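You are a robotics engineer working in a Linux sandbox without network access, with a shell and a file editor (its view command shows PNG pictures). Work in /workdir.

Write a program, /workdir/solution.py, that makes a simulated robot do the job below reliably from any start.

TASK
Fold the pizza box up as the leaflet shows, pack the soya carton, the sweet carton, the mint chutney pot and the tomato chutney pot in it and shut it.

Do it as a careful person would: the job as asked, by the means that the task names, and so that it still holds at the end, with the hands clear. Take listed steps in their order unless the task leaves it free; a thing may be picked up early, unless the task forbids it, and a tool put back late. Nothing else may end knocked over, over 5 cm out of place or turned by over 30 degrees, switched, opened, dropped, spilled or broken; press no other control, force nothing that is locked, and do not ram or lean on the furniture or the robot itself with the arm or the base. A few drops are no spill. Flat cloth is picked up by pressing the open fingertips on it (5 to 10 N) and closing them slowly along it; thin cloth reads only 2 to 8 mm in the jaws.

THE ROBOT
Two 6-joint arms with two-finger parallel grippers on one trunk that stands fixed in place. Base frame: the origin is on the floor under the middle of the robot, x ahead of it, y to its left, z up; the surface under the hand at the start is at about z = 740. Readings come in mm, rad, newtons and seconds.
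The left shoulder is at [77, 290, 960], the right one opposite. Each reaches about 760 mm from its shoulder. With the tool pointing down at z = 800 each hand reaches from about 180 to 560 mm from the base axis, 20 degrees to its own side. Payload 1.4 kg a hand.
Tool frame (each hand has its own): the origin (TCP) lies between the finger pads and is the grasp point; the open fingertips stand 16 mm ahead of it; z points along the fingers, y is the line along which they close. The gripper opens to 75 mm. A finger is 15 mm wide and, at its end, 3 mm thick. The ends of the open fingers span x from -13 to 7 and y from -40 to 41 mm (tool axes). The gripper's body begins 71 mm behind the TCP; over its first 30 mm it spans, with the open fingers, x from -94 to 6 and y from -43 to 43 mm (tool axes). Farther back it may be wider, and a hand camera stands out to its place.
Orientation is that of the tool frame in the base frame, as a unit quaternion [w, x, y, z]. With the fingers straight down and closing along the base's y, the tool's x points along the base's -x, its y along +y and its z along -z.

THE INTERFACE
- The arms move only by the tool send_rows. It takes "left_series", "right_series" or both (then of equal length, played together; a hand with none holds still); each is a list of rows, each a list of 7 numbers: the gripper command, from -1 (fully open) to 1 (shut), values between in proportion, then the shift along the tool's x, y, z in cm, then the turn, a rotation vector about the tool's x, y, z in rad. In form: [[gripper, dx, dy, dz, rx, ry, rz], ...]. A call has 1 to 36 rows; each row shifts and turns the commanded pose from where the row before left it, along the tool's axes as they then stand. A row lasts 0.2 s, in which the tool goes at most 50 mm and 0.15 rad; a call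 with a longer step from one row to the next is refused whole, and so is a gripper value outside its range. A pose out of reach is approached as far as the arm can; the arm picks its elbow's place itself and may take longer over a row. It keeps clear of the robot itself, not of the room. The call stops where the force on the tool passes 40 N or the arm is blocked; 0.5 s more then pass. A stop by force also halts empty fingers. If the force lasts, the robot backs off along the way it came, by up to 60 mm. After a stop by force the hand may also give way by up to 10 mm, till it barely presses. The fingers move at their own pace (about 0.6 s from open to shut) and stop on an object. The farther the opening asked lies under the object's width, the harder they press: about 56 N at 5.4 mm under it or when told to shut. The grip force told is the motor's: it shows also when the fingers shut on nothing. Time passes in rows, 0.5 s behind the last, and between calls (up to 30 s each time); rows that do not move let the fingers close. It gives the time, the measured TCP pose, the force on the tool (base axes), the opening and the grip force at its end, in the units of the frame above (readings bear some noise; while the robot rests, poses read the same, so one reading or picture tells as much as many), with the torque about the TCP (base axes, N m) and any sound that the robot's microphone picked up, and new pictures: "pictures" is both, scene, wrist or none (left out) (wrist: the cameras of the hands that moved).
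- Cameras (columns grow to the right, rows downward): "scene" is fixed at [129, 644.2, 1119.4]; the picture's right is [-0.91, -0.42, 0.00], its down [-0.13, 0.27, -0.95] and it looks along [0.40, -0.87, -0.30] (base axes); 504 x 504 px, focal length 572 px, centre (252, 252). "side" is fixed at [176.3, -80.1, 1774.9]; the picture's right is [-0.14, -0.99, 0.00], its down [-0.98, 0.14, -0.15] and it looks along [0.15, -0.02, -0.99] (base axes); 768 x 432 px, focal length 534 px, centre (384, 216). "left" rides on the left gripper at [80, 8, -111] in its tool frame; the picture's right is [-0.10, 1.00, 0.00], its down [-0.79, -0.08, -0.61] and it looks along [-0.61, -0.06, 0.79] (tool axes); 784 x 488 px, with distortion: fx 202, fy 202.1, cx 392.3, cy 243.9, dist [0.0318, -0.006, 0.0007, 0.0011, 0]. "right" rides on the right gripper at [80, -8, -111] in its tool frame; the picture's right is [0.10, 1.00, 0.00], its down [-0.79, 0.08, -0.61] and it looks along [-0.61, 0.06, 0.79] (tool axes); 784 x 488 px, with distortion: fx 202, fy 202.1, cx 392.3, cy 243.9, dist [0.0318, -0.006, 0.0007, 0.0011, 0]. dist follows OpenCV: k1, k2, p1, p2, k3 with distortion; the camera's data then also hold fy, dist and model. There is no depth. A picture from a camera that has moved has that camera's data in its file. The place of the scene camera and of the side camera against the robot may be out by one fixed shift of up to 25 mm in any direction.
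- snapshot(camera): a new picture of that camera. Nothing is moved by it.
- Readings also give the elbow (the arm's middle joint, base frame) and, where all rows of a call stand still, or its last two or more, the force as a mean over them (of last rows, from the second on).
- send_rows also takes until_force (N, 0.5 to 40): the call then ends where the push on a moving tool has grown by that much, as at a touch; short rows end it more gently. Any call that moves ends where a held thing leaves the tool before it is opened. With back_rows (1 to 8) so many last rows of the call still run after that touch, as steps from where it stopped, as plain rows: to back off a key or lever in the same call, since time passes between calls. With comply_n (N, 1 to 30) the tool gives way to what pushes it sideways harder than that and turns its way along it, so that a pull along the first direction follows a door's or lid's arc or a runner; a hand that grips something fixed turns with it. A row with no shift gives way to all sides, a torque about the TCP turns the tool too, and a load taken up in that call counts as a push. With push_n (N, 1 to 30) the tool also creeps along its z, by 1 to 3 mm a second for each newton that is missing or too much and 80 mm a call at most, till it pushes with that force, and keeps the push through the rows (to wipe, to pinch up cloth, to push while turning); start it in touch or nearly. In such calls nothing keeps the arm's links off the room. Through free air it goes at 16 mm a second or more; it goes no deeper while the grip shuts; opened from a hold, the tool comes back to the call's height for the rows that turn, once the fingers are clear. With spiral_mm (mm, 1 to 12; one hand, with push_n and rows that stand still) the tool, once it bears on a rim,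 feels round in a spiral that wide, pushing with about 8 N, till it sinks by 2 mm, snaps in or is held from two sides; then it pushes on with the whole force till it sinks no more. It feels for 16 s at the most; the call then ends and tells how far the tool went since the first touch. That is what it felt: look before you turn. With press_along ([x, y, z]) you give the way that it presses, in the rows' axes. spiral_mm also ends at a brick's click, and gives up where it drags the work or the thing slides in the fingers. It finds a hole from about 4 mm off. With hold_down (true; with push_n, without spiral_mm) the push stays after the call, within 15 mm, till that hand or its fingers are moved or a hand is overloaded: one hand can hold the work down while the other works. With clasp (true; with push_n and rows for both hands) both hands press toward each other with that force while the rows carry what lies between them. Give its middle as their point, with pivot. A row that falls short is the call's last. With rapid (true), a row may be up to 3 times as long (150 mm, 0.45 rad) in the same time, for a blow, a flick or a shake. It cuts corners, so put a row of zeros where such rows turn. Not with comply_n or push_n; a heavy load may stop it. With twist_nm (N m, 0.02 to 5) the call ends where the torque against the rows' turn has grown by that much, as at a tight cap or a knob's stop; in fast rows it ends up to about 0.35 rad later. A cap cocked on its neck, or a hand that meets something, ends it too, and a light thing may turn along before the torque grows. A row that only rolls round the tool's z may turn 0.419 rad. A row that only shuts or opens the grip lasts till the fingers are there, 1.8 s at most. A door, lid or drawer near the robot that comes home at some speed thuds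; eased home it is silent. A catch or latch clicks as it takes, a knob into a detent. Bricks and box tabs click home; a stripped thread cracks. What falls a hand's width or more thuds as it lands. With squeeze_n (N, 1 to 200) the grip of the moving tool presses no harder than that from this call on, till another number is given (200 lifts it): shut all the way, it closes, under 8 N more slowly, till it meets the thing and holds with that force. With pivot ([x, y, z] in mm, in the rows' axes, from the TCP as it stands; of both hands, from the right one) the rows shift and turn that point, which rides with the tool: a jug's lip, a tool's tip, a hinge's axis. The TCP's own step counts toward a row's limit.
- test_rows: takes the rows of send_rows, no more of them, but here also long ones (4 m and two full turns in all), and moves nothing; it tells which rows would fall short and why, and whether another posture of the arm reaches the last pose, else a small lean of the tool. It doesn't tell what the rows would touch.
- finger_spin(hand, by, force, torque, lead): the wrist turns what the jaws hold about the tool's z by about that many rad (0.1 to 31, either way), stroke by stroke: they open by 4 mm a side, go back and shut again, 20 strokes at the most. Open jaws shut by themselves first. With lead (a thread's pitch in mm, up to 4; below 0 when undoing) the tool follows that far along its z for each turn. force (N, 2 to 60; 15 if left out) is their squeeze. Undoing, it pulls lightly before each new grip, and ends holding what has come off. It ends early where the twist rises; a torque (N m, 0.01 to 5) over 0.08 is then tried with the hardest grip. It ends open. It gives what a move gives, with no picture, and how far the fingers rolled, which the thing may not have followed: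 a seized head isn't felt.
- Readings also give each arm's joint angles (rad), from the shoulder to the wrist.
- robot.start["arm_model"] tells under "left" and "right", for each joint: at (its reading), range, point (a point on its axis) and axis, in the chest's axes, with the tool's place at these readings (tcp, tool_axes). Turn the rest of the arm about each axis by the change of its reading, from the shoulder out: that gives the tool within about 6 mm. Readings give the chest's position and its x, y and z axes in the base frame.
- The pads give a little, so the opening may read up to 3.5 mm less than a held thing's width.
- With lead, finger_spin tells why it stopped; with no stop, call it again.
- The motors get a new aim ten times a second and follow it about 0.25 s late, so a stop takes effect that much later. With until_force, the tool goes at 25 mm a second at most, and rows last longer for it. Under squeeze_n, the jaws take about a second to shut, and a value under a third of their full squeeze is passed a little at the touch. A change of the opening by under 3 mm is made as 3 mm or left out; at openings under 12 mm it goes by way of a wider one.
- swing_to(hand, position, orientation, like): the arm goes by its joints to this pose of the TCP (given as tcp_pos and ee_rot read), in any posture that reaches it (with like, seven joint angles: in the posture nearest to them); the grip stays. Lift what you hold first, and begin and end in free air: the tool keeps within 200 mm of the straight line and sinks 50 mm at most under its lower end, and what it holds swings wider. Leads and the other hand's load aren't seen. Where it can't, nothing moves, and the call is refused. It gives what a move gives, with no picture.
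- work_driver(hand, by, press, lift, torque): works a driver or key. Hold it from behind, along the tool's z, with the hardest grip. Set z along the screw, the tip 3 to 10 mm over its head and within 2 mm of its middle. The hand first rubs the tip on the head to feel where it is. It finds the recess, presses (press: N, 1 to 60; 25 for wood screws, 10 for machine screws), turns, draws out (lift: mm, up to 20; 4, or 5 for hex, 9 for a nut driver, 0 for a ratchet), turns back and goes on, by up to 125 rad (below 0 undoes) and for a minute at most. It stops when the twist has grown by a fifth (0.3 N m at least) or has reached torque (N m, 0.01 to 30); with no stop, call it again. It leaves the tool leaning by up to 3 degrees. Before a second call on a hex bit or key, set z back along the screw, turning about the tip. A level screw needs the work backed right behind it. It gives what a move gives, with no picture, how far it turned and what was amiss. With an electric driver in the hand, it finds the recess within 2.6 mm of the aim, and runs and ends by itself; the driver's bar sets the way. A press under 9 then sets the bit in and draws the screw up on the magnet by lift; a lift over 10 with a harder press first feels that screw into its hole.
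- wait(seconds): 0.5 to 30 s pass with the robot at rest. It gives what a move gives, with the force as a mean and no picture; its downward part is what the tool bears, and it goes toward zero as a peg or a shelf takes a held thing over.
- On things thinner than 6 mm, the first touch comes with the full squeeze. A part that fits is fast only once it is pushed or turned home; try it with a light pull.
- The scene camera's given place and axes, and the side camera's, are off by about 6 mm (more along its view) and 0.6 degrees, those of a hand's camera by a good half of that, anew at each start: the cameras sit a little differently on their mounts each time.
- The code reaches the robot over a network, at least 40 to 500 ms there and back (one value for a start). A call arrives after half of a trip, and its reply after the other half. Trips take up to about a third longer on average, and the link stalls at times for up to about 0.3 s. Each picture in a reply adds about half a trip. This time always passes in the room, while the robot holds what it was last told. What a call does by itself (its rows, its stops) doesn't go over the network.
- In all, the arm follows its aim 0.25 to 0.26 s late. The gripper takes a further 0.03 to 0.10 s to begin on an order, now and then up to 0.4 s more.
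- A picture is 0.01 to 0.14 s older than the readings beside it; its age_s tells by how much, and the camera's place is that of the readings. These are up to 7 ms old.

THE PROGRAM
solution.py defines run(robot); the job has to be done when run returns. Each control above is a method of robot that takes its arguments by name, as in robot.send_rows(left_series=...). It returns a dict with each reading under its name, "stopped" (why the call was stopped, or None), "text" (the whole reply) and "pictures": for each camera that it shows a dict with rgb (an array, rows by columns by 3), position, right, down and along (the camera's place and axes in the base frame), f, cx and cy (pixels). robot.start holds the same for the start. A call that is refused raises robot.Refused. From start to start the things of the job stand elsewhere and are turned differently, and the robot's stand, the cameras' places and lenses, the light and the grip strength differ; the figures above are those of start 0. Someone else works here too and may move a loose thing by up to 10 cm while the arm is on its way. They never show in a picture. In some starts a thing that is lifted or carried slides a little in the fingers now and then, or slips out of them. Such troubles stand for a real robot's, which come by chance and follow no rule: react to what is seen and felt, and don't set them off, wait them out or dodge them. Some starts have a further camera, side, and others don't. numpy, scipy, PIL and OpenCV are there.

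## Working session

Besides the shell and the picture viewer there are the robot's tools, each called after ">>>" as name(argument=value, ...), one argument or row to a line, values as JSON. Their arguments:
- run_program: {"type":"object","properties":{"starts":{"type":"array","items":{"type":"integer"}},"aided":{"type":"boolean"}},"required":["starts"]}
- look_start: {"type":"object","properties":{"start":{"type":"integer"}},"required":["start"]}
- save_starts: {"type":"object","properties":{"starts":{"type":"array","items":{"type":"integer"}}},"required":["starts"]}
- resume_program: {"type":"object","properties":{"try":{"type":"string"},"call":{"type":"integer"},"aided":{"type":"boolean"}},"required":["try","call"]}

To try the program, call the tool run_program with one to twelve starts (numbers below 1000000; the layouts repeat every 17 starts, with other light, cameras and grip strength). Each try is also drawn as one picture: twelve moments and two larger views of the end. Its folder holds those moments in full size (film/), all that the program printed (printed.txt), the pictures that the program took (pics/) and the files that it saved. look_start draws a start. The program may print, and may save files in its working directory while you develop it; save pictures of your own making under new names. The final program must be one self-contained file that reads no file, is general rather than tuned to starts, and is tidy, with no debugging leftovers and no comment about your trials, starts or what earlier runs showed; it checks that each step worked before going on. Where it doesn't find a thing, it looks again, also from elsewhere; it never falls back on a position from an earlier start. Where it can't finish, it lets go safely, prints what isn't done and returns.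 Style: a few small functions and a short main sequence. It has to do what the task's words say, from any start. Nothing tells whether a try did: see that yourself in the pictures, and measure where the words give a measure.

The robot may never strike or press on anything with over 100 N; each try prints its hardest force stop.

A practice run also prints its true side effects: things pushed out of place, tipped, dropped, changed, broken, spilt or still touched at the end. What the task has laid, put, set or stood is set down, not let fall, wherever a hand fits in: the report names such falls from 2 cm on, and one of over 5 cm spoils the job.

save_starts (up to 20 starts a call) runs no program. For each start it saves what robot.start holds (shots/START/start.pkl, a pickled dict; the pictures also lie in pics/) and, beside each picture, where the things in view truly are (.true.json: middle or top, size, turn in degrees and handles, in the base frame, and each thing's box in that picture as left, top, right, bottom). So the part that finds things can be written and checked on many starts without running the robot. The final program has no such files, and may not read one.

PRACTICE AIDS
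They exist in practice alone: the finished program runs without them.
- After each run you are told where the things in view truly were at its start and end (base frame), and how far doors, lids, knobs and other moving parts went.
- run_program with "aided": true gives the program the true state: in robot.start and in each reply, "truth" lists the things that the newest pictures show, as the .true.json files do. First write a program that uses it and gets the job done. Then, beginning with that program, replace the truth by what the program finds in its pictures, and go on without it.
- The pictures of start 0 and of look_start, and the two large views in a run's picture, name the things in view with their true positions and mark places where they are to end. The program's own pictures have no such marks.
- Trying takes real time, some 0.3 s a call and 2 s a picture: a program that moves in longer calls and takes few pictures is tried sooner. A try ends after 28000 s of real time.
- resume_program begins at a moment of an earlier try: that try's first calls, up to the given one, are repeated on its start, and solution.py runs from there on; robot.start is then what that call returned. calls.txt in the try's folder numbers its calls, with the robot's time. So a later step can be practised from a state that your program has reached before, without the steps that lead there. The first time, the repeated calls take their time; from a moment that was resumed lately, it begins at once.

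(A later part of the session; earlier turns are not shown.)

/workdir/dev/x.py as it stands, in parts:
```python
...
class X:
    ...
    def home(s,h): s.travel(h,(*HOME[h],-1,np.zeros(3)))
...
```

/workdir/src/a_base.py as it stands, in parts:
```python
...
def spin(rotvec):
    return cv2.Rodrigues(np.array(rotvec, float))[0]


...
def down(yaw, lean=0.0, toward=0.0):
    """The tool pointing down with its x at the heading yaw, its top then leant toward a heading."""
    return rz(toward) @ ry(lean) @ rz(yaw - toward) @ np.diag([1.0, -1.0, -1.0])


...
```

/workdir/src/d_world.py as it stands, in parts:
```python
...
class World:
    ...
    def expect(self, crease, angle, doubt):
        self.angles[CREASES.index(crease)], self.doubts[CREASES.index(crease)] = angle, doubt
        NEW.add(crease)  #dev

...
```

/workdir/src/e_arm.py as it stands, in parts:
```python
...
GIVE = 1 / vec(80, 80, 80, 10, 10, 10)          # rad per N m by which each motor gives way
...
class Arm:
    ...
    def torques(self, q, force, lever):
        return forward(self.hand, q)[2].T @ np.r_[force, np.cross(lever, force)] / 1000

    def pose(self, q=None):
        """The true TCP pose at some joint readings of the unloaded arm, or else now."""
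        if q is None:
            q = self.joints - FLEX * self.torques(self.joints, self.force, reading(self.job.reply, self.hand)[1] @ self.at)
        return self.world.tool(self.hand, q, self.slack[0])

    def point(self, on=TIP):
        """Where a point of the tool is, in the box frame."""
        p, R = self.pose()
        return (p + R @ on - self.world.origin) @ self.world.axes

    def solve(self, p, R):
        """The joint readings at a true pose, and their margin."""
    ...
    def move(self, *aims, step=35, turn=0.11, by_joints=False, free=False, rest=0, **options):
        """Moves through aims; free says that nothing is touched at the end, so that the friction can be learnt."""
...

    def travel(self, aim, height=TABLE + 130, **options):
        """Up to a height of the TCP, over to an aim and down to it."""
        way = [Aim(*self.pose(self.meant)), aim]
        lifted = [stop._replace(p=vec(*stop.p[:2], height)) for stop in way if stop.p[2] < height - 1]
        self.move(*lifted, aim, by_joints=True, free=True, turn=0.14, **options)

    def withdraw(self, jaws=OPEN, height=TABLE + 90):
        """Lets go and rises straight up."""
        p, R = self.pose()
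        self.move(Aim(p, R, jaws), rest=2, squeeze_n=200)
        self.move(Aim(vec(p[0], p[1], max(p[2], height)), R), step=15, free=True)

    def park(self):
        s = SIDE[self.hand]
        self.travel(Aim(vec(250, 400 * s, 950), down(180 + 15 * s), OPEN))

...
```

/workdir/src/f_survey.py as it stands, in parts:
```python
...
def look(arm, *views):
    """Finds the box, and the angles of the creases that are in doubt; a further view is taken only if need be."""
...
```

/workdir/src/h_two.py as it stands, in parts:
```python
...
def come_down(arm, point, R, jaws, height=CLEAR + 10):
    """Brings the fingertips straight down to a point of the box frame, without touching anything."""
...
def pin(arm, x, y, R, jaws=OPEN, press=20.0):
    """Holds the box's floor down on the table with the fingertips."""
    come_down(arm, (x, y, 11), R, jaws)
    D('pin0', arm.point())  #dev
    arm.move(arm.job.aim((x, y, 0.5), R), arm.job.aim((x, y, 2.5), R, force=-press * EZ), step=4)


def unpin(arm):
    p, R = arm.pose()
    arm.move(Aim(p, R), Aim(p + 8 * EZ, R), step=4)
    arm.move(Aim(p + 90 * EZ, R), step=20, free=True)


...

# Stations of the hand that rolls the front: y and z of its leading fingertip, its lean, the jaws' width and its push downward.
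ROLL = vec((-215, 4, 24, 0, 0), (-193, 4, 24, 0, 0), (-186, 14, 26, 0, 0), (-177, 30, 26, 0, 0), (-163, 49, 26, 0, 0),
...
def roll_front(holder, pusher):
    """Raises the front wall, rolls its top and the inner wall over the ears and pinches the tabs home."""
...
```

>>> resume_program(
  try="045_start13",
  call=291,
  aided=true,
)

```text
start 13: the program ran to its end; ended at 679 s after 64 calls; force stops 0; side effects: none; picture: runs/049_start13/film.png
truly, at the start (base frame, mm): pizza box middle [392.0, -180.0, 741.0], turned -172.0 degrees; soya carton middle [381.0, 186.0, 764.0], turned -101.0 degrees; pizza box inside top [393.0, -182.0, 743.0], turned -172.0 degrees; sweet carton middle [459.0, 171.0, 760.0], turned -101.0 degrees; mint chutney pot middle [231.0, 216.0, 763.0], turned -101.0 degrees; tomato chutney pot middle [305.0, 201.0, 763.0], turned -101.0 degrees; snack board middle [344.0, 194.0, 744.0], turned -101.0 degrees; pizza box right front ear middle [266.0, -79.0, 741.0], turned to -0.0 degrees (shut 90.0, open 0.0); pizza box right side middle [282.0, -195.0, 741.0], turned to 0.0 degrees (shut 90.0, open 0.0); pizza box inner wall middle [369.0, -9.0, 741.0], turned to 0.0 degrees (shut 90.0, open 0.0); pizza box front wall middle [376.0, -64.0, 741.0], turned to -0.0 degrees (shut 90.0, open 0.0); pizza box wall top middle [373.0, -36.0, 741.0], turned to -0.0 degrees (shut 90.0, open 0.0); pizza box right back ear middle [298.0, -310.0, 741.0], turned to 0.0 degrees (shut 90.0, open 0.0); pizza box left front ear middle [487.0, -48.0, 741.0], turned to -0.0 degrees (shut 90.0, open 0.0); pizza box back wall middle [408.0, -296.0, 741.0], turned to -0.0 degrees (shut 90.0, open 0.0); pizza box left side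 middle [503.0, -165.0, 741.0], turned to 0.0 degrees (shut 90.0, open 0.0)
truly, at the end (base frame, mm): pizza box middle [382.0, -189.0, 742.0], turned -171.0 degrees; soya carton middle [381.0, 186.0, 764.0], turned -101.0 degrees; pizza box inside top [382.0, -191.0, 743.0], turned -171.0 degrees; sweet carton middle [459.0, 171.0, 760.0], turned -101.0 degrees; mint chutney pot middle [231.0, 216.0, 763.0], turned -101.0 degrees; tomato chutney pot middle [305.0, 201.0, 763.0], turned -101.0 degrees; pizza box left side middle [470.0, -175.0, 767.0], turned to 83.3 degrees (shut 90.0, open 0.0); pizza box left back ear middle [461.0, -278.0, 769.0], turned to 66.0 degrees (shut 90.0, open 0.0); pizza box inner wall middle [364.0, -81.0, 805.0], turned to 59.3 degrees (shut 90.0, open 0.0); pizza box right back ear middle [335.0, -299.0, 768.0], turned to 64.2 degrees (shut 90.0, open 0.0); pizza box right side middle [294.0, -204.0, 767.0], turned to 85.7 degrees (shut 90.0, open 0.0); pizza box left front ear middle [427.0, -88.0, 770.0], turned to 81.6 degrees (shut 90.0, open 0.0); pizza box back wall middle [400.0, -305.0, 742.0], turned to 0.0 degrees (shut 90.0, open 0.0); pizza box wall top middle [362.0, -66.0, 783.0], turned to 21.8 degrees (shut 90.0, open 0.0); pizza box right front ear middle [308.0, -109.0, 769.0], turned to 83.5 degrees (shut 90.0, open 0.0); pizza box front wall middle [364.0, -83.0, 761.0], turned to 49.6 degrees (shut 90.0, open 0.0)
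truly, parts that move: pizza box right front ear turns from 90 (shut) to 0 (open) degrees: -0 at the start, -0 to 115.2 on the way, 83.5 at the end; pizza box right side turns from 90 (shut) to 0 (open) degrees: 0 at the start, 0 to 88.3 on the way, 85.7 at the end; pizza box inner wall turns from 90 (shut) to 0 (open) degrees: 0 at the start, -0.2 to 110.1 on the way, 59.3 at the end; pizza box front wall turns from 90 (shut) to 0 (open) degrees: -0 at the start, -0.1 to 91.4 on the way, 49.6 at the end; pizza box wall top turns from 90 (shut) to 0 (open) degrees: -0 at the start, -5.2 to 85.6 on the way, 21.8 at the end; pizza box right back ear turns from 90 (shut) to 0 (open) degrees: 0 at the start, 0 to 64.6 on the way, 64.2 at the end; pizza box left front ear turns from 90 (shut) to 0 (open) degrees: -0 at the start, -0 to 133.4 on the way, 81.6 at the end; pizza box back wall turns from 90 (shut) to 0 (open) degrees: -0 at the start, -0 to -0 on the way, 0 at the end
```

```bash
cd /workdir && ./pr
```

```text
runs/049_start13
292 look 166 [ 370.3 -186.2  187.5] front ear+:66 back ear+:65 front ear-:63 back ear-:65 
307 close [10.3 -0.6  2.8] [72.7 -1.6  0.9] w 62.4 10 F 24  box(379,-180,1,189,0)
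309 first [9.3 1.8 3. ] [62.1  1.1 29.7] w 59.1 6 F 18  inner=17 top=19
312 look 178 [ 371.3 -185.7  188.1] inner:7  inner=1 top=3 box(380,-182,1,189,0)
319 close [ 2.9 -1.5  1.2] [69.8 -1.1  0.1] w 67.0 9 F 24 
320 lean [11.3 -3.1  4. ] [55.1 -2.5 30.7] w 51.3 7 F 17  inner=16 top=20 box(382,-188,1,189,0)
321 close [11.  -3.1  3.7] [54.6 -2.4 30.6] w 51.3 7 F 19 
324 look 172 [ 372.6 -193.   188.3] inner:12  inner=3 top=6
324 margins [10.9 11.6 11.5 11.9 11.6 11.1 10.6  9.7  8.8  8.3  7.9  7.7  6.9  6.5  6.2] 
327 pin0 [-0.7 51.4 10.8] 
335 roll [   0.1 -196.9    4.2] 0.0 
336 roll [  -0.1 -195.9    7.6] 0.0  inner=4 top=6
337 roll [  -0.2 -193.3   20.9] 0.0  inner=7 front=4 top=10
338 roll [  -0.2 -186.    37.7] 0.0  inner=12 front=8 top=17
339 roll [   0.1 -171.8   53.4] 8.6  inner=18 front=10 top=32
340 roll [  -0.2 -135.4   67.7] 44.8  front=17 top=64
341 roll [  -0.2 -110.3   72.9] 65.3  fe+=67 side+=78 front=30 top=76 fe-=66 side-=78
342 roll [ -0.4 -90.   70.8] 65.3  fe+=74 side+=77 inner=17 front=42 top=84 fe-=74
343 roll [ -0.9 -70.4  67.5] 65.3  fe+=96 inner=16 front=59 fe-=96
344 roll [ -1.5 -56.2  61.2] 59.9  fe+=115 side+=82 front=72 fe-=116 side-=82
345 roll [ -1.9 -46.   52.6] 54.3  fe+=89 side+=88 front=83 top=86 fe-=133 side-=92
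346 roll [ -1.2 -51.2  50.9] 49.4  inner=20 top=83
347 roll [ -1.4 -59.8  50.7] 33.5  fe+=99 inner=98 front=91 top=7 fe-=132
348 roll [ -1.3 -67.5  51.2] 27.5  fe+=115 inner=108 top=-3 fe-=131
349 pinch [ -1.1 -76.8  50.6] 27.3  inner=110 top=-5 fe-=130
355 look 171 [ 370.4 -191.   188. ] front:93 top:90 inner:90 side+:87 front ear+:90 side-:83 front ear-:89  fe+=84 side+=86 inner=59 front=50 top=22 fe-=82 side-=83
355 end t=679 
```

```bash
cd /workdir && cat > dev/x2.py <<'E'
ROLL = vec((-215, 4, 24, 0, 0), (-193, 4, 24, 0, 0), (-186, 15, 26, 0, 0), (-176, 25, 26, 0, 0), (-160, 24, 26, 0, 0), (-148, 24, 26, 0, -1), (-139, 36, 26, 0, -2),
           (-127, 49, 24, 10, -2), (-110, 60, 20, 40, -1), (-92, 68, 15, 65, 0), (-74, 70, 12, 65, 0),
           (-61, 62, 10, 65, 1), (-60, 48, 8, 60, 3), (-62, 34, 6, 55, 4), (-68, 22, 3, 42, 4), (-74, 13, 1, 28, 3), (-79, 10, 0, 18, 2))
def experiment(j):
    roll_front(j.right,j.left); j.left.park()
    for n in ('front','top','inner','front ear+','front ear-','side+','side-'): j.world.expect(n,90,2)
    look(j.right); cp('roll')
E
./mk x2 49 strip
```

```text
049_start13 324
```

>>> resume_program(
  try="049_start13",
  call=324,
  aided=true,
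)

```text
start 13: the program ran to its end; ended at 678 s after 31 calls; force stops 0; side effects: none; picture: runs/050_start13/film.png
truly, at the start (base frame, mm): pizza box middle [392.0, -180.0, 741.0], turned -172.0 degrees; soya carton middle [381.0, 186.0, 764.0], turned -101.0 degrees; pizza box inside top [393.0, -182.0, 743.0], turned -172.0 degrees; sweet carton middle [459.0, 171.0, 760.0], turned -101.0 degrees; mint chutney pot middle [231.0, 216.0, 763.0], turned -101.0 degrees; tomato chutney pot middle [305.0, 201.0, 763.0], turned -101.0 degrees; snack board middle [344.0, 194.0, 744.0], turned -101.0 degrees; pizza box right front ear middle [266.0, -79.0, 741.0], turned to -0.0 degrees (shut 90.0, open 0.0); pizza box right side middle [282.0, -195.0, 741.0], turned to 0.0 degrees (shut 90.0, open 0.0); pizza box inner wall middle [369.0, -9.0, 741.0], turned to 0.0 degrees (shut 90.0, open 0.0); pizza box front wall middle [376.0, -64.0, 741.0], turned to -0.0 degrees (shut 90.0, open 0.0); pizza box wall top middle [373.0, -36.0, 741.0], turned to -0.0 degrees (shut 90.0, open 0.0); pizza box right back ear middle [298.0, -310.0, 741.0], turned to 0.0 degrees (shut 90.0, open 0.0); pizza box left front ear middle [487.0, -48.0, 741.0], turned to -0.0 degrees (shut 90.0, open 0.0); pizza box back wall middle [408.0, -296.0, 741.0], turned to -0.0 degrees (shut 90.0, open 0.0); pizza box left side middle [503.0, -165.0, 741.0], turned to 0.0 degrees (shut 90.0, open 0.0)
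truly, at the end (base frame, mm): pizza box middle [382.0, -198.0, 742.0], turned -171.0 degrees; soya carton middle [381.0, 186.0, 764.0], turned -101.0 degrees; pizza box inside top [383.0, -200.0, 743.0], turned -171.0 degrees; sweet carton middle [459.0, 171.0, 760.0], turned -101.0 degrees; mint chutney pot middle [231.0, 216.0, 763.0], turned -101.0 degrees; tomato chutney pot middle [305.0, 201.0, 763.0], turned -101.0 degrees; pizza box left side middle [472.0, -183.0, 766.0], turned to 81.1 degrees (shut 90.0, open 0.0); pizza box left back ear middle [463.0, -286.0, 770.0], turned to 65.8 degrees (shut 90.0, open 0.0); pizza box right back ear middle [334.0, -308.0, 770.0], turned to 64.0 degrees (shut 90.0, open 0.0); pizza box right side middle [293.0, -213.0, 766.0], turned to 81.5 degrees (shut 90.0, open 0.0); pizza box left front ear middle [429.0, -88.0, 770.0], turned to 63.7 degrees (shut 90.0, open 0.0); pizza box back wall middle [402.0, -313.0, 742.0], turned to 0.0 degrees (shut 90.0, open 0.0); pizza box right front ear middle [303.0, -109.0, 770.0], turned to 64.9 degrees (shut 90.0, open 0.0); pizza box front wall middle [363.0, -83.0, 745.0], turned to 7.4 degrees (shut 90.0, open 0.0); pizza box inner wall middle [357.0, -44.0, 774.0], turned to 39.3 degrees (shut 90.0, open 0.0); pizza box wall top middle [359.0, -56.0, 750.0], turned to 22.3 degrees (shut 90.0, open 0.0)
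truly, parts that move: pizza box right front ear turns from 90 (shut) to 0 (open) degrees: -0 at the start, -0 to 65.1 on the way, 64.9 at the end; pizza box right side turns from 90 (shut) to 0 (open) degrees: 0 at the start, 0 to 81.9 on the way, 81.5 at the end; pizza box inner wall turns from 90 (shut) to 0 (open) degrees: 0 at the start, -0.2 to 75.2 on the way, 39.3 at the end; pizza box front wall turns from 90 (shut) to 0 (open) degrees: -0 at the start, -0.1 to 22 on the way, 7.4 at the end; pizza box wall top turns from 90 (shut) to 0 (open) degrees: -0 at the start, -0 to 48.3 on the way, 22.3 at the end; pizza box right back ear turns from 90 (shut) to 0 (open) degrees: 0 at the start, 0 to 64.6 on the way, 64 at the end; pizza box left front ear turns from 90 (shut) to 0 (open) degrees: -0 at the start, -0 to 63.7 on the way, 63.7 at the end; pizza box back wall turns from 90 (shut) to 0 (open) degrees: -0 at the start, -0 to -0 on the way, 0 at the end
```

```bash
cd /workdir && ./pr
```

```text
runs/050_start13
324 margins [10.9 11.6 11.6 11.9 11.8 11.4 11.1 10.8 10.6 10.1  9.   8.3  8.   7.7  7.   6.5  6.2] 
326 pin0 [ 0.1 50.  10.8] 
333 roll [   0.3 -197.     3.1] 0.0  top=4
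334 roll [   0.  -195.8    7.8] 0.0  inner=4 top=7
335 roll [   0.4 -194.6   14.6] 0.0  inner=6 front=2 top=9
336 roll [   0.9 -194.7    9.1] 0.0  front=-0 top=8
337 roll [   0.5 -194.6    5.9] 0.0  inner=3 top=5
338 roll [   0.6 -192.7   15.4] 0.0  inner=8 top=11
339 roll [   1.4 -182.    32.1] 9.2  inner=17 top=22 box(382,-193,0,189,0)
340 roll [   1.5 -128.4   58.6] 39.4  inner=65 front=12 top=30 box(382,-196,0,190,0)
341 roll [   1.4 -110.7   61.3] 65.1  side+=82 inner=75 front=22
342 roll [  1.1 -83.7  67.8] 65.3  inner=53 front=10 top=17
343 roll [  1.1 -78.2  54.2] 65.6  inner=56 top=18
344 roll [  2.4 -82.4  33.6] 59.7  inner=59 front=7
345 roll [  4.8 -86.3  16.1] 55.4  front=8
346 roll [  5.3 -97.3   8.5] 42.7  inner=61 top=20
347 roll [   5.9 -109.4   10.6] 29.2  inner=59 front=12 top=26
348 roll [   5.8 -116.8   12.6] 20.2  inner=55 top=36
349 pinch [   6.  -131.1   15.2] 4.6  inner=45 front=11 top=48 box(382,-198,0,189,0)
355 look 163 [ 371.2 -198.7  188.3] front:87 top:90 inner:90 side+:83 front ear+:90 side-:81 front ear-:90  inner=39 front=7 top=22
355 end t=677 
```

```bash
cd /workdir && python3 - <<'E'
s=open('src/e_arm.py').read()
s=s.replace('''    def travel(self, aim, height''','''    def track(self, *aims, most=12.0, tolerance=3.0, step=8):
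        """Follows aims against a load, pushing as hard as it takes, up to `most`; returns by how much it misses the last."""
        force = self.force
        for aim in aims:
            for _ in range(4):
                self.move(aim._replace(force=force), step=step)
                p, R = self.pose()
                miss = aim.p + aim.R @ aim.at - p - R @ aim.at
                levers = np.array([self.torques(self.meant, axis, R @ aim.at) for axis in np.eye(3)])
                force = force + 0.6 * np.linalg.solve(1000 * levers * GIVE @ levers.T, miss)
                force = force * min(1, most / np.linalg.norm(force))
                if np.linalg.norm(miss) < tolerance:
                    break
            D('track', self.point(aim.at), self.width, self.force @ self.world.axes, quiet=True)  #dev
        return np.linalg.norm(miss)

    def travel(self, aim, height''')
open('src/e_arm.py','w').write(s)
s=open('src/h_two.py').read()
a=s.index('# Stations of the hand that rolls')
s=s[:a]+'''# Stations of the hand that rolls the front: y and z of its leading fingertip, its lean and the jaws' width.
LIFT = vec((-215, 3, 24, 0), (-193, 3, 24, 0), (-186, 14, 26, 0), (-178, 30, 26, 0), (-166, 48, 26, 0))
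ROLL = vec((-162, 52, 26, 0), (-150, 52, 26, 0), (-138, 64, 24, 10), (-122, 74, 20, 35), (-104, 79, 17, 60), (-85, 79, 14, 65),
           (-68, 74, 12, 65), (-57, 64, 10, 65), (-55, 50, 8, 62), (-58, 37, 6, 55), (-66, 24, 3, 42), (-75, 15, 1, 26), (-79, 11, 0, 18))


def roll_front(holder, pusher):
    """Raises the front wall, rolls its top and the inner wall over the ears and pinches the tabs home."""
    def stations(table):
        return [job.aim((0, y, z), spin(np.radians(lean) * EX) @ down(0, np.interp(y, (-160, -80), (0, 15))), width, on=TIP - width / 2 * EY)
                for y, z, lean, width in table]

    job = holder.job
    pin(holder, 0, 50, down(90, 25, 90), press=24)
    come_down(pusher, (0, *LIFT[0, :2]), down(0, 24, -90), 0)
    for a in stations(LIFT[1:]):  #dev
        pusher.move(a, step=7)  #dev
        D('lift', pusher.point(a.at), pusher.width)  #dev
    pusher.track(*stations(ROLL))
    pusher.move(job.aim((0, -88.2, 11), down(0, 15), 0), rest=3)
    D('pinch', pusher.point(), pusher.width)  #dev
    pusher.withdraw(30, TABLE + 140)
    unpin(holder)
'''
open('src/h_two.py','w').write(s)
E
cat > dev/x2.py <<'E'
QUIET=False
def experiment(j):
    roll_front(j.right,j.left); j.left.park()
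    for n in ('front','top','inner','front ear+','front ear-','side+','side-'): j.world.expect(n,90,2)
    look(j.right); cp('roll')
E
./mk x2 49 strip
```

```text
049_start13 324
```

>>> resume_program(
  try="049_start13",
  call=324,
  aided=true,
)

```text
start 13: the program ran to its end; ended at 697 s after 49 calls; force stops 0; side effects: none; picture: runs/051_start13/film.png
truly, at the start (base frame, mm): pizza box middle [392.0, -180.0, 741.0], turned -172.0 degrees; soya carton middle [381.0, 186.0, 764.0], turned -101.0 degrees; pizza box inside top [393.0, -182.0, 743.0], turned -172.0 degrees; sweet carton middle [459.0, 171.0, 760.0], turned -101.0 degrees; mint chutney pot middle [231.0, 216.0, 763.0], turned -101.0 degrees; tomato chutney pot middle [305.0, 201.0, 763.0], turned -101.0 degrees; snack board middle [344.0, 194.0, 744.0], turned -101.0 degrees; pizza box right front ear middle [266.0, -79.0, 741.0], turned to -0.0 degrees (shut 90.0, open 0.0); pizza box right side middle [282.0, -195.0, 741.0], turned to 0.0 degrees (shut 90.0, open 0.0); pizza box inner wall middle [369.0, -9.0, 741.0], turned to 0.0 degrees (shut 90.0, open 0.0); pizza box front wall middle [376.0, -64.0, 741.0], turned to -0.0 degrees (shut 90.0, open 0.0); pizza box wall top middle [373.0, -36.0, 741.0], turned to -0.0 degrees (shut 90.0, open 0.0); pizza box right back ear middle [298.0, -310.0, 741.0], turned to 0.0 degrees (shut 90.0, open 0.0); pizza box left front ear middle [487.0, -48.0, 741.0], turned to -0.0 degrees (shut 90.0, open 0.0); pizza box back wall middle [408.0, -296.0, 741.0], turned to -0.0 degrees (shut 90.0, open 0.0); pizza box left side middle [503.0, -165.0, 741.0], turned to 0.0 degrees (shut 90.0, open 0.0)
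truly, at the end (base frame, mm): pizza box middle [382.0, -189.0, 742.0], turned -171.0 degrees; soya carton middle [381.0, 186.0, 764.0], turned -101.0 degrees; pizza box inside top [382.0, -191.0, 743.0], turned -171.0 degrees; sweet carton middle [459.0, 171.0, 760.0], turned -101.0 degrees; mint chutney pot middle [231.0, 216.0, 763.0], turned -101.0 degrees; tomato chutney pot middle [305.0, 201.0, 763.0], turned -101.0 degrees; pizza box left back ear middle [463.0, -277.0, 771.0], turned to 66.0 degrees (shut 90.0, open 0.0); pizza box left side middle [472.0, -175.0, 766.0], turned to 78.6 degrees (shut 90.0, open 0.0); pizza box right back ear middle [332.0, -299.0, 771.0], turned to 64.1 degrees (shut 90.0, open 0.0); pizza box right side middle [292.0, -204.0, 766.0], turned to 79.4 degrees (shut 90.0, open 0.0); pizza box back wall middle [400.0, -305.0, 742.0], turned to 0.0 degrees (shut 90.0, open 0.0); pizza box left front ear middle [430.0, -79.0, 771.0], turned to 63.7 degrees (shut 90.0, open 0.0); pizza box right front ear middle [301.0, -100.0, 771.0], turned to 65.1 degrees (shut 90.0, open 0.0); pizza box front wall middle [363.0, -74.0, 745.0], turned to 8.9 degrees (shut 90.0, open 0.0); pizza box inner wall middle [356.0, -29.0, 773.0], turned to 5.2 degrees (shut 90.0, open 0.0); pizza box wall top middle [359.0, -48.0, 752.0], turned to 35.6 degrees (shut 90.0, open 0.0)
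truly, parts that move: pizza box right front ear turns from 90 (shut) to 0 (open) degrees: -0 at the start, -0 to 65.1 on the way, 65.1 at the end; pizza box right side turns from 90 (shut) to 0 (open) degrees: 0 at the start, 0 to 81.9 on the way, 79.4 at the end; pizza box inner wall turns from 90 (shut) to 0 (open) degrees: 0 at the start, 0 to 18.8 on the way, 5.2 at the end; pizza box front wall turns from 90 (shut) to 0 (open) degrees: -0 at the start, -0 to 18.6 on the way, 8.9 at the end; pizza box wall top turns from 90 (shut) to 0 (open) degrees: -0 at the start, -0 to 65 on the way, 35.6 at the end; pizza box right back ear turns from 90 (shut) to 0 (open) degrees: 0 at the start, 0 to 64.2 on the way, 64.1 at the end; pizza box left front ear turns from 90 (shut) to 0 (open) degrees: -0 at the start, -0 to 63.7 on the way, 63.7 at the end; pizza box back wall turns from 90 (shut) to 0 (open) degrees: -0 at the start, -0 to -0 on the way, 0 at the end
```

```bash
cd /workdir && ./pr
```

```text
runs/051_start13
326 pin0 [ 0.4 49.5 10.7] 
334 lift [  -1.5 -196.6    2.6] 0.0  top=5
335 lift [  -1.6 -195.5    8.8] 0.0  inner=4 front=1 top=7
336 lift [  -1.4 -192.7   21.3] 0.0  inner=7 front=5 top=11
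337 lift [  -1.6 -185.3   38.1] 0.0  inner=11 front=10 top=16
341 track [   0.8 -155.1   55.9] 0.0 [ 1.1  5.6 -1.6]  inner=16 front=14 top=46
345 track [   2.1 -146.3   55.2] 0.0 [ 0.   4.5 -3.2]  top=57
349 track [   1.6 -139.    60.3] 9.5 [-0.2  2.7  0.2]  inner=14 front=19 top=65
353 track [  -2.3 -117.4   80.2] 35.4 [-0.1  0.5 -0.9]  side+=79 inner=5 front=9 top=36 side-=79
354 track [  -0.2 -106.3   77.7] 59.4 [-0.1  0.6 -1.7] 
358 track [ -0.2 -85.7  75.7] 65.6 [ 0.4 -0.3  0.6] 
360 track [  0.2 -67.2  76.8] 65.6 [ 0.4 -0.2  0.6] 
361 track [  0.3 -57.3  64.9] 65.6 [ 0.3 -0.   0.1] 
362 track [ -0.8 -55.2  49.9] 62.4 [ 0.2  0.1 -0.2] 
363 track [  0.4 -57.4  37.9] 55.6 [ 0.3  0.1 -0.2] 
364 track [ -0.4 -65.2  25.4] 42.4 [ 0.2  0.2 -0.3] 
365 track [ -0.5 -73.7  15.1] 25.9 [ 0.2  0.2 -0.5] 
366 track [  0.4 -79.6  10.6] 17.8 [ 0.3  0.1 -0.4] 
367 pinch [ -1.  -86.9  12.3] 0.0 
373 look 138 [ 372.2 -188.1  187.7] front:86 top:90 inner:90 side+:90 front ear+:90 side-:80 front ear-:90 
373 end t=697 
```

```bash
cd /workdir; ls; wc -l src/*.py dev/*.py; cat mk; cat src/a_base.py src/b_box.py
```

```text
dev
mk
pics
pr
runs
shots
solution.py
src
start0
tmp
  115 src/a_base.py
  104 src/b_box.py
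  102 src/c_vision.py
  163 src/d_world.py
  210 src/e_arm.py
   55 src/f_survey.py
  101 src/g_fold.py
   68 src/h_two.py
   20 dev/coll.py
   15 dev/e1.py
   11 dev/e2.py
   16 dev/e3.py
    5 dev/e4.py
    5 dev/e5.py
   60 dev/fit0.py
   48 dev/h.py
   56 dev/harness.py
   36 dev/kin.py
   18 dev/lib0.py
    8 dev/tail.py
   17 dev/vis.py
  122 dev/x.py
    9 dev/x1.py
    5 dev/x2.py
   14 dev/x3.py
 1383 total
#!/usr/bin/env python3
# mk exp [run checkpoint [start]]
import sys,pickle,glob,os
os.chdir('/workdir'); st=None
if len(sys.argv)>2:
    d=glob.glob(f'runs/{int(sys.argv[2]):03d}_*'+(sys.argv[4] if len(sys.argv)>4 else ''))[0]; n,st=pickle.load(open(d+'/cps.pkl','rb'))[sys.argv[3]]; print(d[5:],n)
src=''.join(open(f).read() for f in sorted(glob.glob('src/[a-z]_*.py')))
open('solution.py','w').write(src+f'\nSTATE={st!r}\n'+''.join(open(f'dev/{n}.py').read() for n in ['coll','harness',sys.argv[1]]))
compile(open('solution.py').read(),'solution.py','exec')
"""Folds the pizza box as its leaflet shows, packs the two cartons and the two pots in it and shuts it.

Lengths are in mm, forces in N; angles are in degrees, except for joint angles and rotation vectors.
The box frame lies on the table under the middle of the box's floor: y points to the lid, z up.
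"""
from typing import NamedTuple

import cv2
import numpy as np
from scipy.optimize import least_squares
from scipy.spatial.transform import Rotation

TABLE = 740.0
EX, EY, EZ = np.eye(3)


class Stuck(Exception):
    """A step could not be done."""


class Stopped(Stuck):
    """The robot ended a move early."""


def vec(*values):
    return np.array(values, float)


def spin(rotvec):
    return cv2.Rodrigues(np.array(rotvec, float))[0]


def rotvec_of(R):
    return Rotation.from_matrix(R).as_rotvec()


def ry(degrees):
    return spin(np.radians(degrees) * EY)


def rz(degrees):
    return spin(np.radians(degrees) * EZ)


def sincos(degrees):
    return np.sin(np.radians(degrees)), np.cos(np.radians(degrees))


def wrap(degrees):
    return (degrees + 180) % 360 - 180


def heading(direction):
    return np.degrees(np.arctan2(direction[1], direction[0]))


def down(yaw, lean=0.0, toward=0.0):
    """The tool pointing down with its x at the heading yaw, its top then leant toward a heading."""
    return rz(toward) @ ry(lean) @ rz(yaw - toward) @ np.diag([1.0, -1.0, -1.0])


# ---------------------------------------------------------------- kinematics

SIDE = {'left': 1.0, 'right': -1.0}
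LIMITS = np.array([[-2.58, 3.02], [-1.53, 2.05], [0.30, 3.05], [-1.535, 1.535], [0.04, 3.10], [-2.059, 2.059]])
WRIST_TO_TCP = vec(44, 0, 166.3)
TIP = vec(0, 0, 16)


def links(hand):
    """Axis and offset of each joint, from the shoulder out."""
    s = SIDE[hand]
    return [(-s * EZ, vec(60, 300 * s, 960)), (EY, vec(20, 0, 0)), (EY, vec(0, 0, 264)),
            (EY, vec(-60, 0, 245)), (-s * EX, vec(0, 0, 74)), (EY, vec(0, 0, 0))]


def forward(hand, q, flaws=None):
    """TCP position, orientation and Jacobian at the joint angles q; flaws shift and turn each link."""
    p, R, points, axes = np.zeros(3), np.eye(3), [], []
    for i, (axis, offset) in enumerate(links(hand)):
        p = p + R @ offset
        if flaws is not None:
            p, R = p + R @ flaws[i, :3], R @ spin(flaws[i, 3:])
        points.append(p)
        axes.append(R @ axis)
        R = R @ spin(q[i] * axis)
    R = R @ spin(SIDE[hand] * np.pi / 2 * EX)
    p = p + R @ WRIST_TO_TCP
    return p, R, np.vstack([np.cross(axes, p - np.array(points)).T, np.array(axes).T])


def inverse(hand, p, R):
    """Joint angles for a TCP pose, and the least margin to a joint's limit (negative out of reach)."""
    s, upper, lower = SIDE[hand], 264.0, 252.3
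    wrist = p - R @ WRIST_TO_TCP - links(hand)[0][1]
    x, _, z = (rz(-heading(wrist)) @ R).T
    pitch = np.pi + np.arctan2(-z[0], -z[2])
    axis5 = vec(np.cos(pitch), 0, -np.sin(pitch))
    out = np.hypot(wrist[0], wrist[1]) - 20 - 74 * np.sin(pitch)
    up = wrist[2] - 74 * np.cos(pitch)
    span = np.hypot(out, up)
    bend = np.arccos(np.clip((span ** 2 - upper ** 2 - lower ** 2) / (2 * upper * lower), -1, 1))
    shoulder = np.arctan2(out, up) - np.arctan2(lower * np.sin(bend), upper + lower * np.cos(bend))
    elbow = bend + 0.2402
    q = vec(-s * np.radians(heading(wrist)), shoulder, elbow, pitch - shoulder - elbow,
            np.pi / 2 + s * np.arcsin(np.clip(z[1], -1, 1)), s * np.arctan2(np.cross(axis5, x) @ -z, axis5 @ x))
    return q, min((q - LIMITS[:, 0]).min(), (LIMITS[:, 1] - q).min(), (upper + lower - span) / 20)


def reading(reply, hand):
    """The TCP pose as the motors tell it."""
    w, x, y, z = reply[hand + '_ee_rot']
    return vec(*reply[hand + '_tcp_pos']), Rotation.from_quat([x, y, z, w]).as_matrix()


# ---------------------------------------------------------------- the blank

HALF_CARD = 1.5


class Panel(NamedTuple):
    """A panel of the flat blank: its crease lies `at` mm along the direction `out`, which leads away from its parent."""
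    parent: str
    out: np.ndarray
    at: float
    outline: np.ndarray


def blank_panels():
    """The panels by name, parents first; + and - tell the side of the box's x axis."""
    def whole(*half):
        return vec(*half, *[(-x, y) for x, y in reversed(half)])

    panels = {
        'floor': Panel('', EX, 0, whole((86.5, -91.5), (86.5, 91.5))),
        'front': Panel('floor', -EY, 91.5, whole((86.5, -141.6), (86.5, -91.5))),
        'top': Panel('front', -EY, 141.6, whole((84, -148.3), (84, -141.6))),
        'inner': Panel('top', -EY, 148.3, whole((30, -196), (32, -199), (63, -199), (65, -196), (80.5, -196), (84, -148.3))),
        'back': Panel('floor', EY, 91.5, whole((86.5, 91.5), (86.5, 141.2))),
        'lid': Panel('back', EY, 141.2, whole((82, 141.2), (82, 314.7))),
        'flap': Panel('lid', EY, 314.7, whole((76.5, 314.7), (64.5, 356)))}
    ear = vec((89, 88.2), (134.8, 88.2), (134.8, 126), (124.5, 146.5), (89, 146.5))
    wing = vec((82, 147), (84, 147), (105, 160), (114, 172), (117, 178), (122.6, 191), (123.8, 196), (123.8, 291), (86, 306), (82, 306))
    for s, mark in ((1, '+'), (-1, '-')):
        panels['side' + mark] = Panel('floor', s * EX, 86.5, vec((86.5, -88.2), (136.5, -88.2), (136.5, 88.2), (86.5, 88.2)) * (s, 1))
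        panels['front ear' + mark] = Panel('side' + mark, -EY, 88.2, ear * (s, -1))
        panels['back ear' + mark] = Panel('side' + mark, EY, 88.2, ear * (s, 1))
        panels['wing' + mark] = Panel('lid', s * EX, 82, wing * (s, 1))
    return panels


def blank_map():
    """The number of the panel at each square mm of the flat blank, counted from 1."""
    labels = np.zeros((800, 800), np.uint8)
    for number, panel in enumerate(PANELS.values(), 1):
        cv2.fillPoly(labels, [np.round(panel.outline + 400).astype(np.int32)], number)
    return labels


def edge_samples(outline, spacing=5.0):
    """Points along an outline and the outward normals there."""
    points, normals = [], []
    hand = np.sign(cv2.contourArea(outline.astype(np.float32), True))
    for a, b in zip(outline, np.roll(outline, -1, 0)):
        length = np.linalg.norm(b - a)
        tx, ty = (b - a) / length
        for along in np.arange(3, length - 2.9, spacing):
            points.append((a[0] + along * tx, a[1] + along * ty, 0))
            normals.append((hand * ty, -hand * tx, 0))
    return vec(*points), vec(*normals)


PANELS = blank_panels()
CREASES = list(PANELS)[1:]
BLANK_MAP = blank_map()
EDGES = [edge_samples(panel.outline) for panel in PANELS.values()]
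EDGE_POINT, EDGE_NORMAL = (np.vstack(part) for part in zip(*EDGES))
EDGE_PANEL = np.concatenate([[i] * len(points) for i, (points, _) in enumerate(EDGES)])


def panel_frames(angles):
    """For each panel the rotation and shift that take the flat blank into the box frame, at these crease angles."""
    frames = {'floor': (np.eye(3), HALF_CARD * EZ)}
    for name, angle in zip(CREASES, angles):
        parent, out, at, _ = PANELS[name]
        R, t = frames[parent]
        fold = spin(np.radians(angle) * vec(out[1], -out[0], 0))
        frames[name] = R @ fold, t + R @ (at * out - fold @ (at * out))
    return tuple(np.array(part) for part in zip(*frames.values()))


def hits_box(angles, eye, points):
    """Which of the rays from the eye through the points meet the box."""
    hit = np.zeros(len(points), bool)
    for number, (R, t) in enumerate(zip(*panel_frames(angles)), 1):
        start, rays = (eye - t) @ R, (points - eye) @ R
        far = -start[2] / (rays[:, 2] + 1e-9)
        x, y = np.clip(start[:2] + far[:, None] * rays[:, :2] + 400.5, 0, 799).astype(int).T
        hit |= (far > 0) & (BLANK_MAP[y, x] == number)
    return hit


def silhouette(angles, eye):
    """The edge samples that show against the background: index, offset to the card's face, place and outward direction."""
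    R, t = (part[EDGE_PANEL] for part in panel_frames(angles))
    points, normals = np.einsum('nij,nj->ni', R, EDGE_POINT) + t, np.einsum('nij,nj->ni', R, EDGE_NORMAL)
    outward = np.cross(np.cross(R[:, :, 2], normals), points - eye)
    outward *= (np.sign(np.sum(outward * normals, 1)) / np.linalg.norm(outward, axis=1))[:, None]
    face = HALF_CARD * np.sign(np.sum(outward * R[:, :, 2], 1))
    points = points + face[:, None] * R[:, :, 2]
    seen = np.flatnonzero(~hits_box(angles, eye, points + 2 * outward) & ~hits_box(angles, eye, points + 5 * outward))
    return seen, face[seen], points[seen], outward[seen]


def edge_places(angles, index, face):
    R, t = (part[EDGE_PANEL[index]] for part in panel_frames(angles))
    return np.einsum('nij,nj->ni', R, EDGE_POINT[index] + face[:, None] * EZ) + t
```

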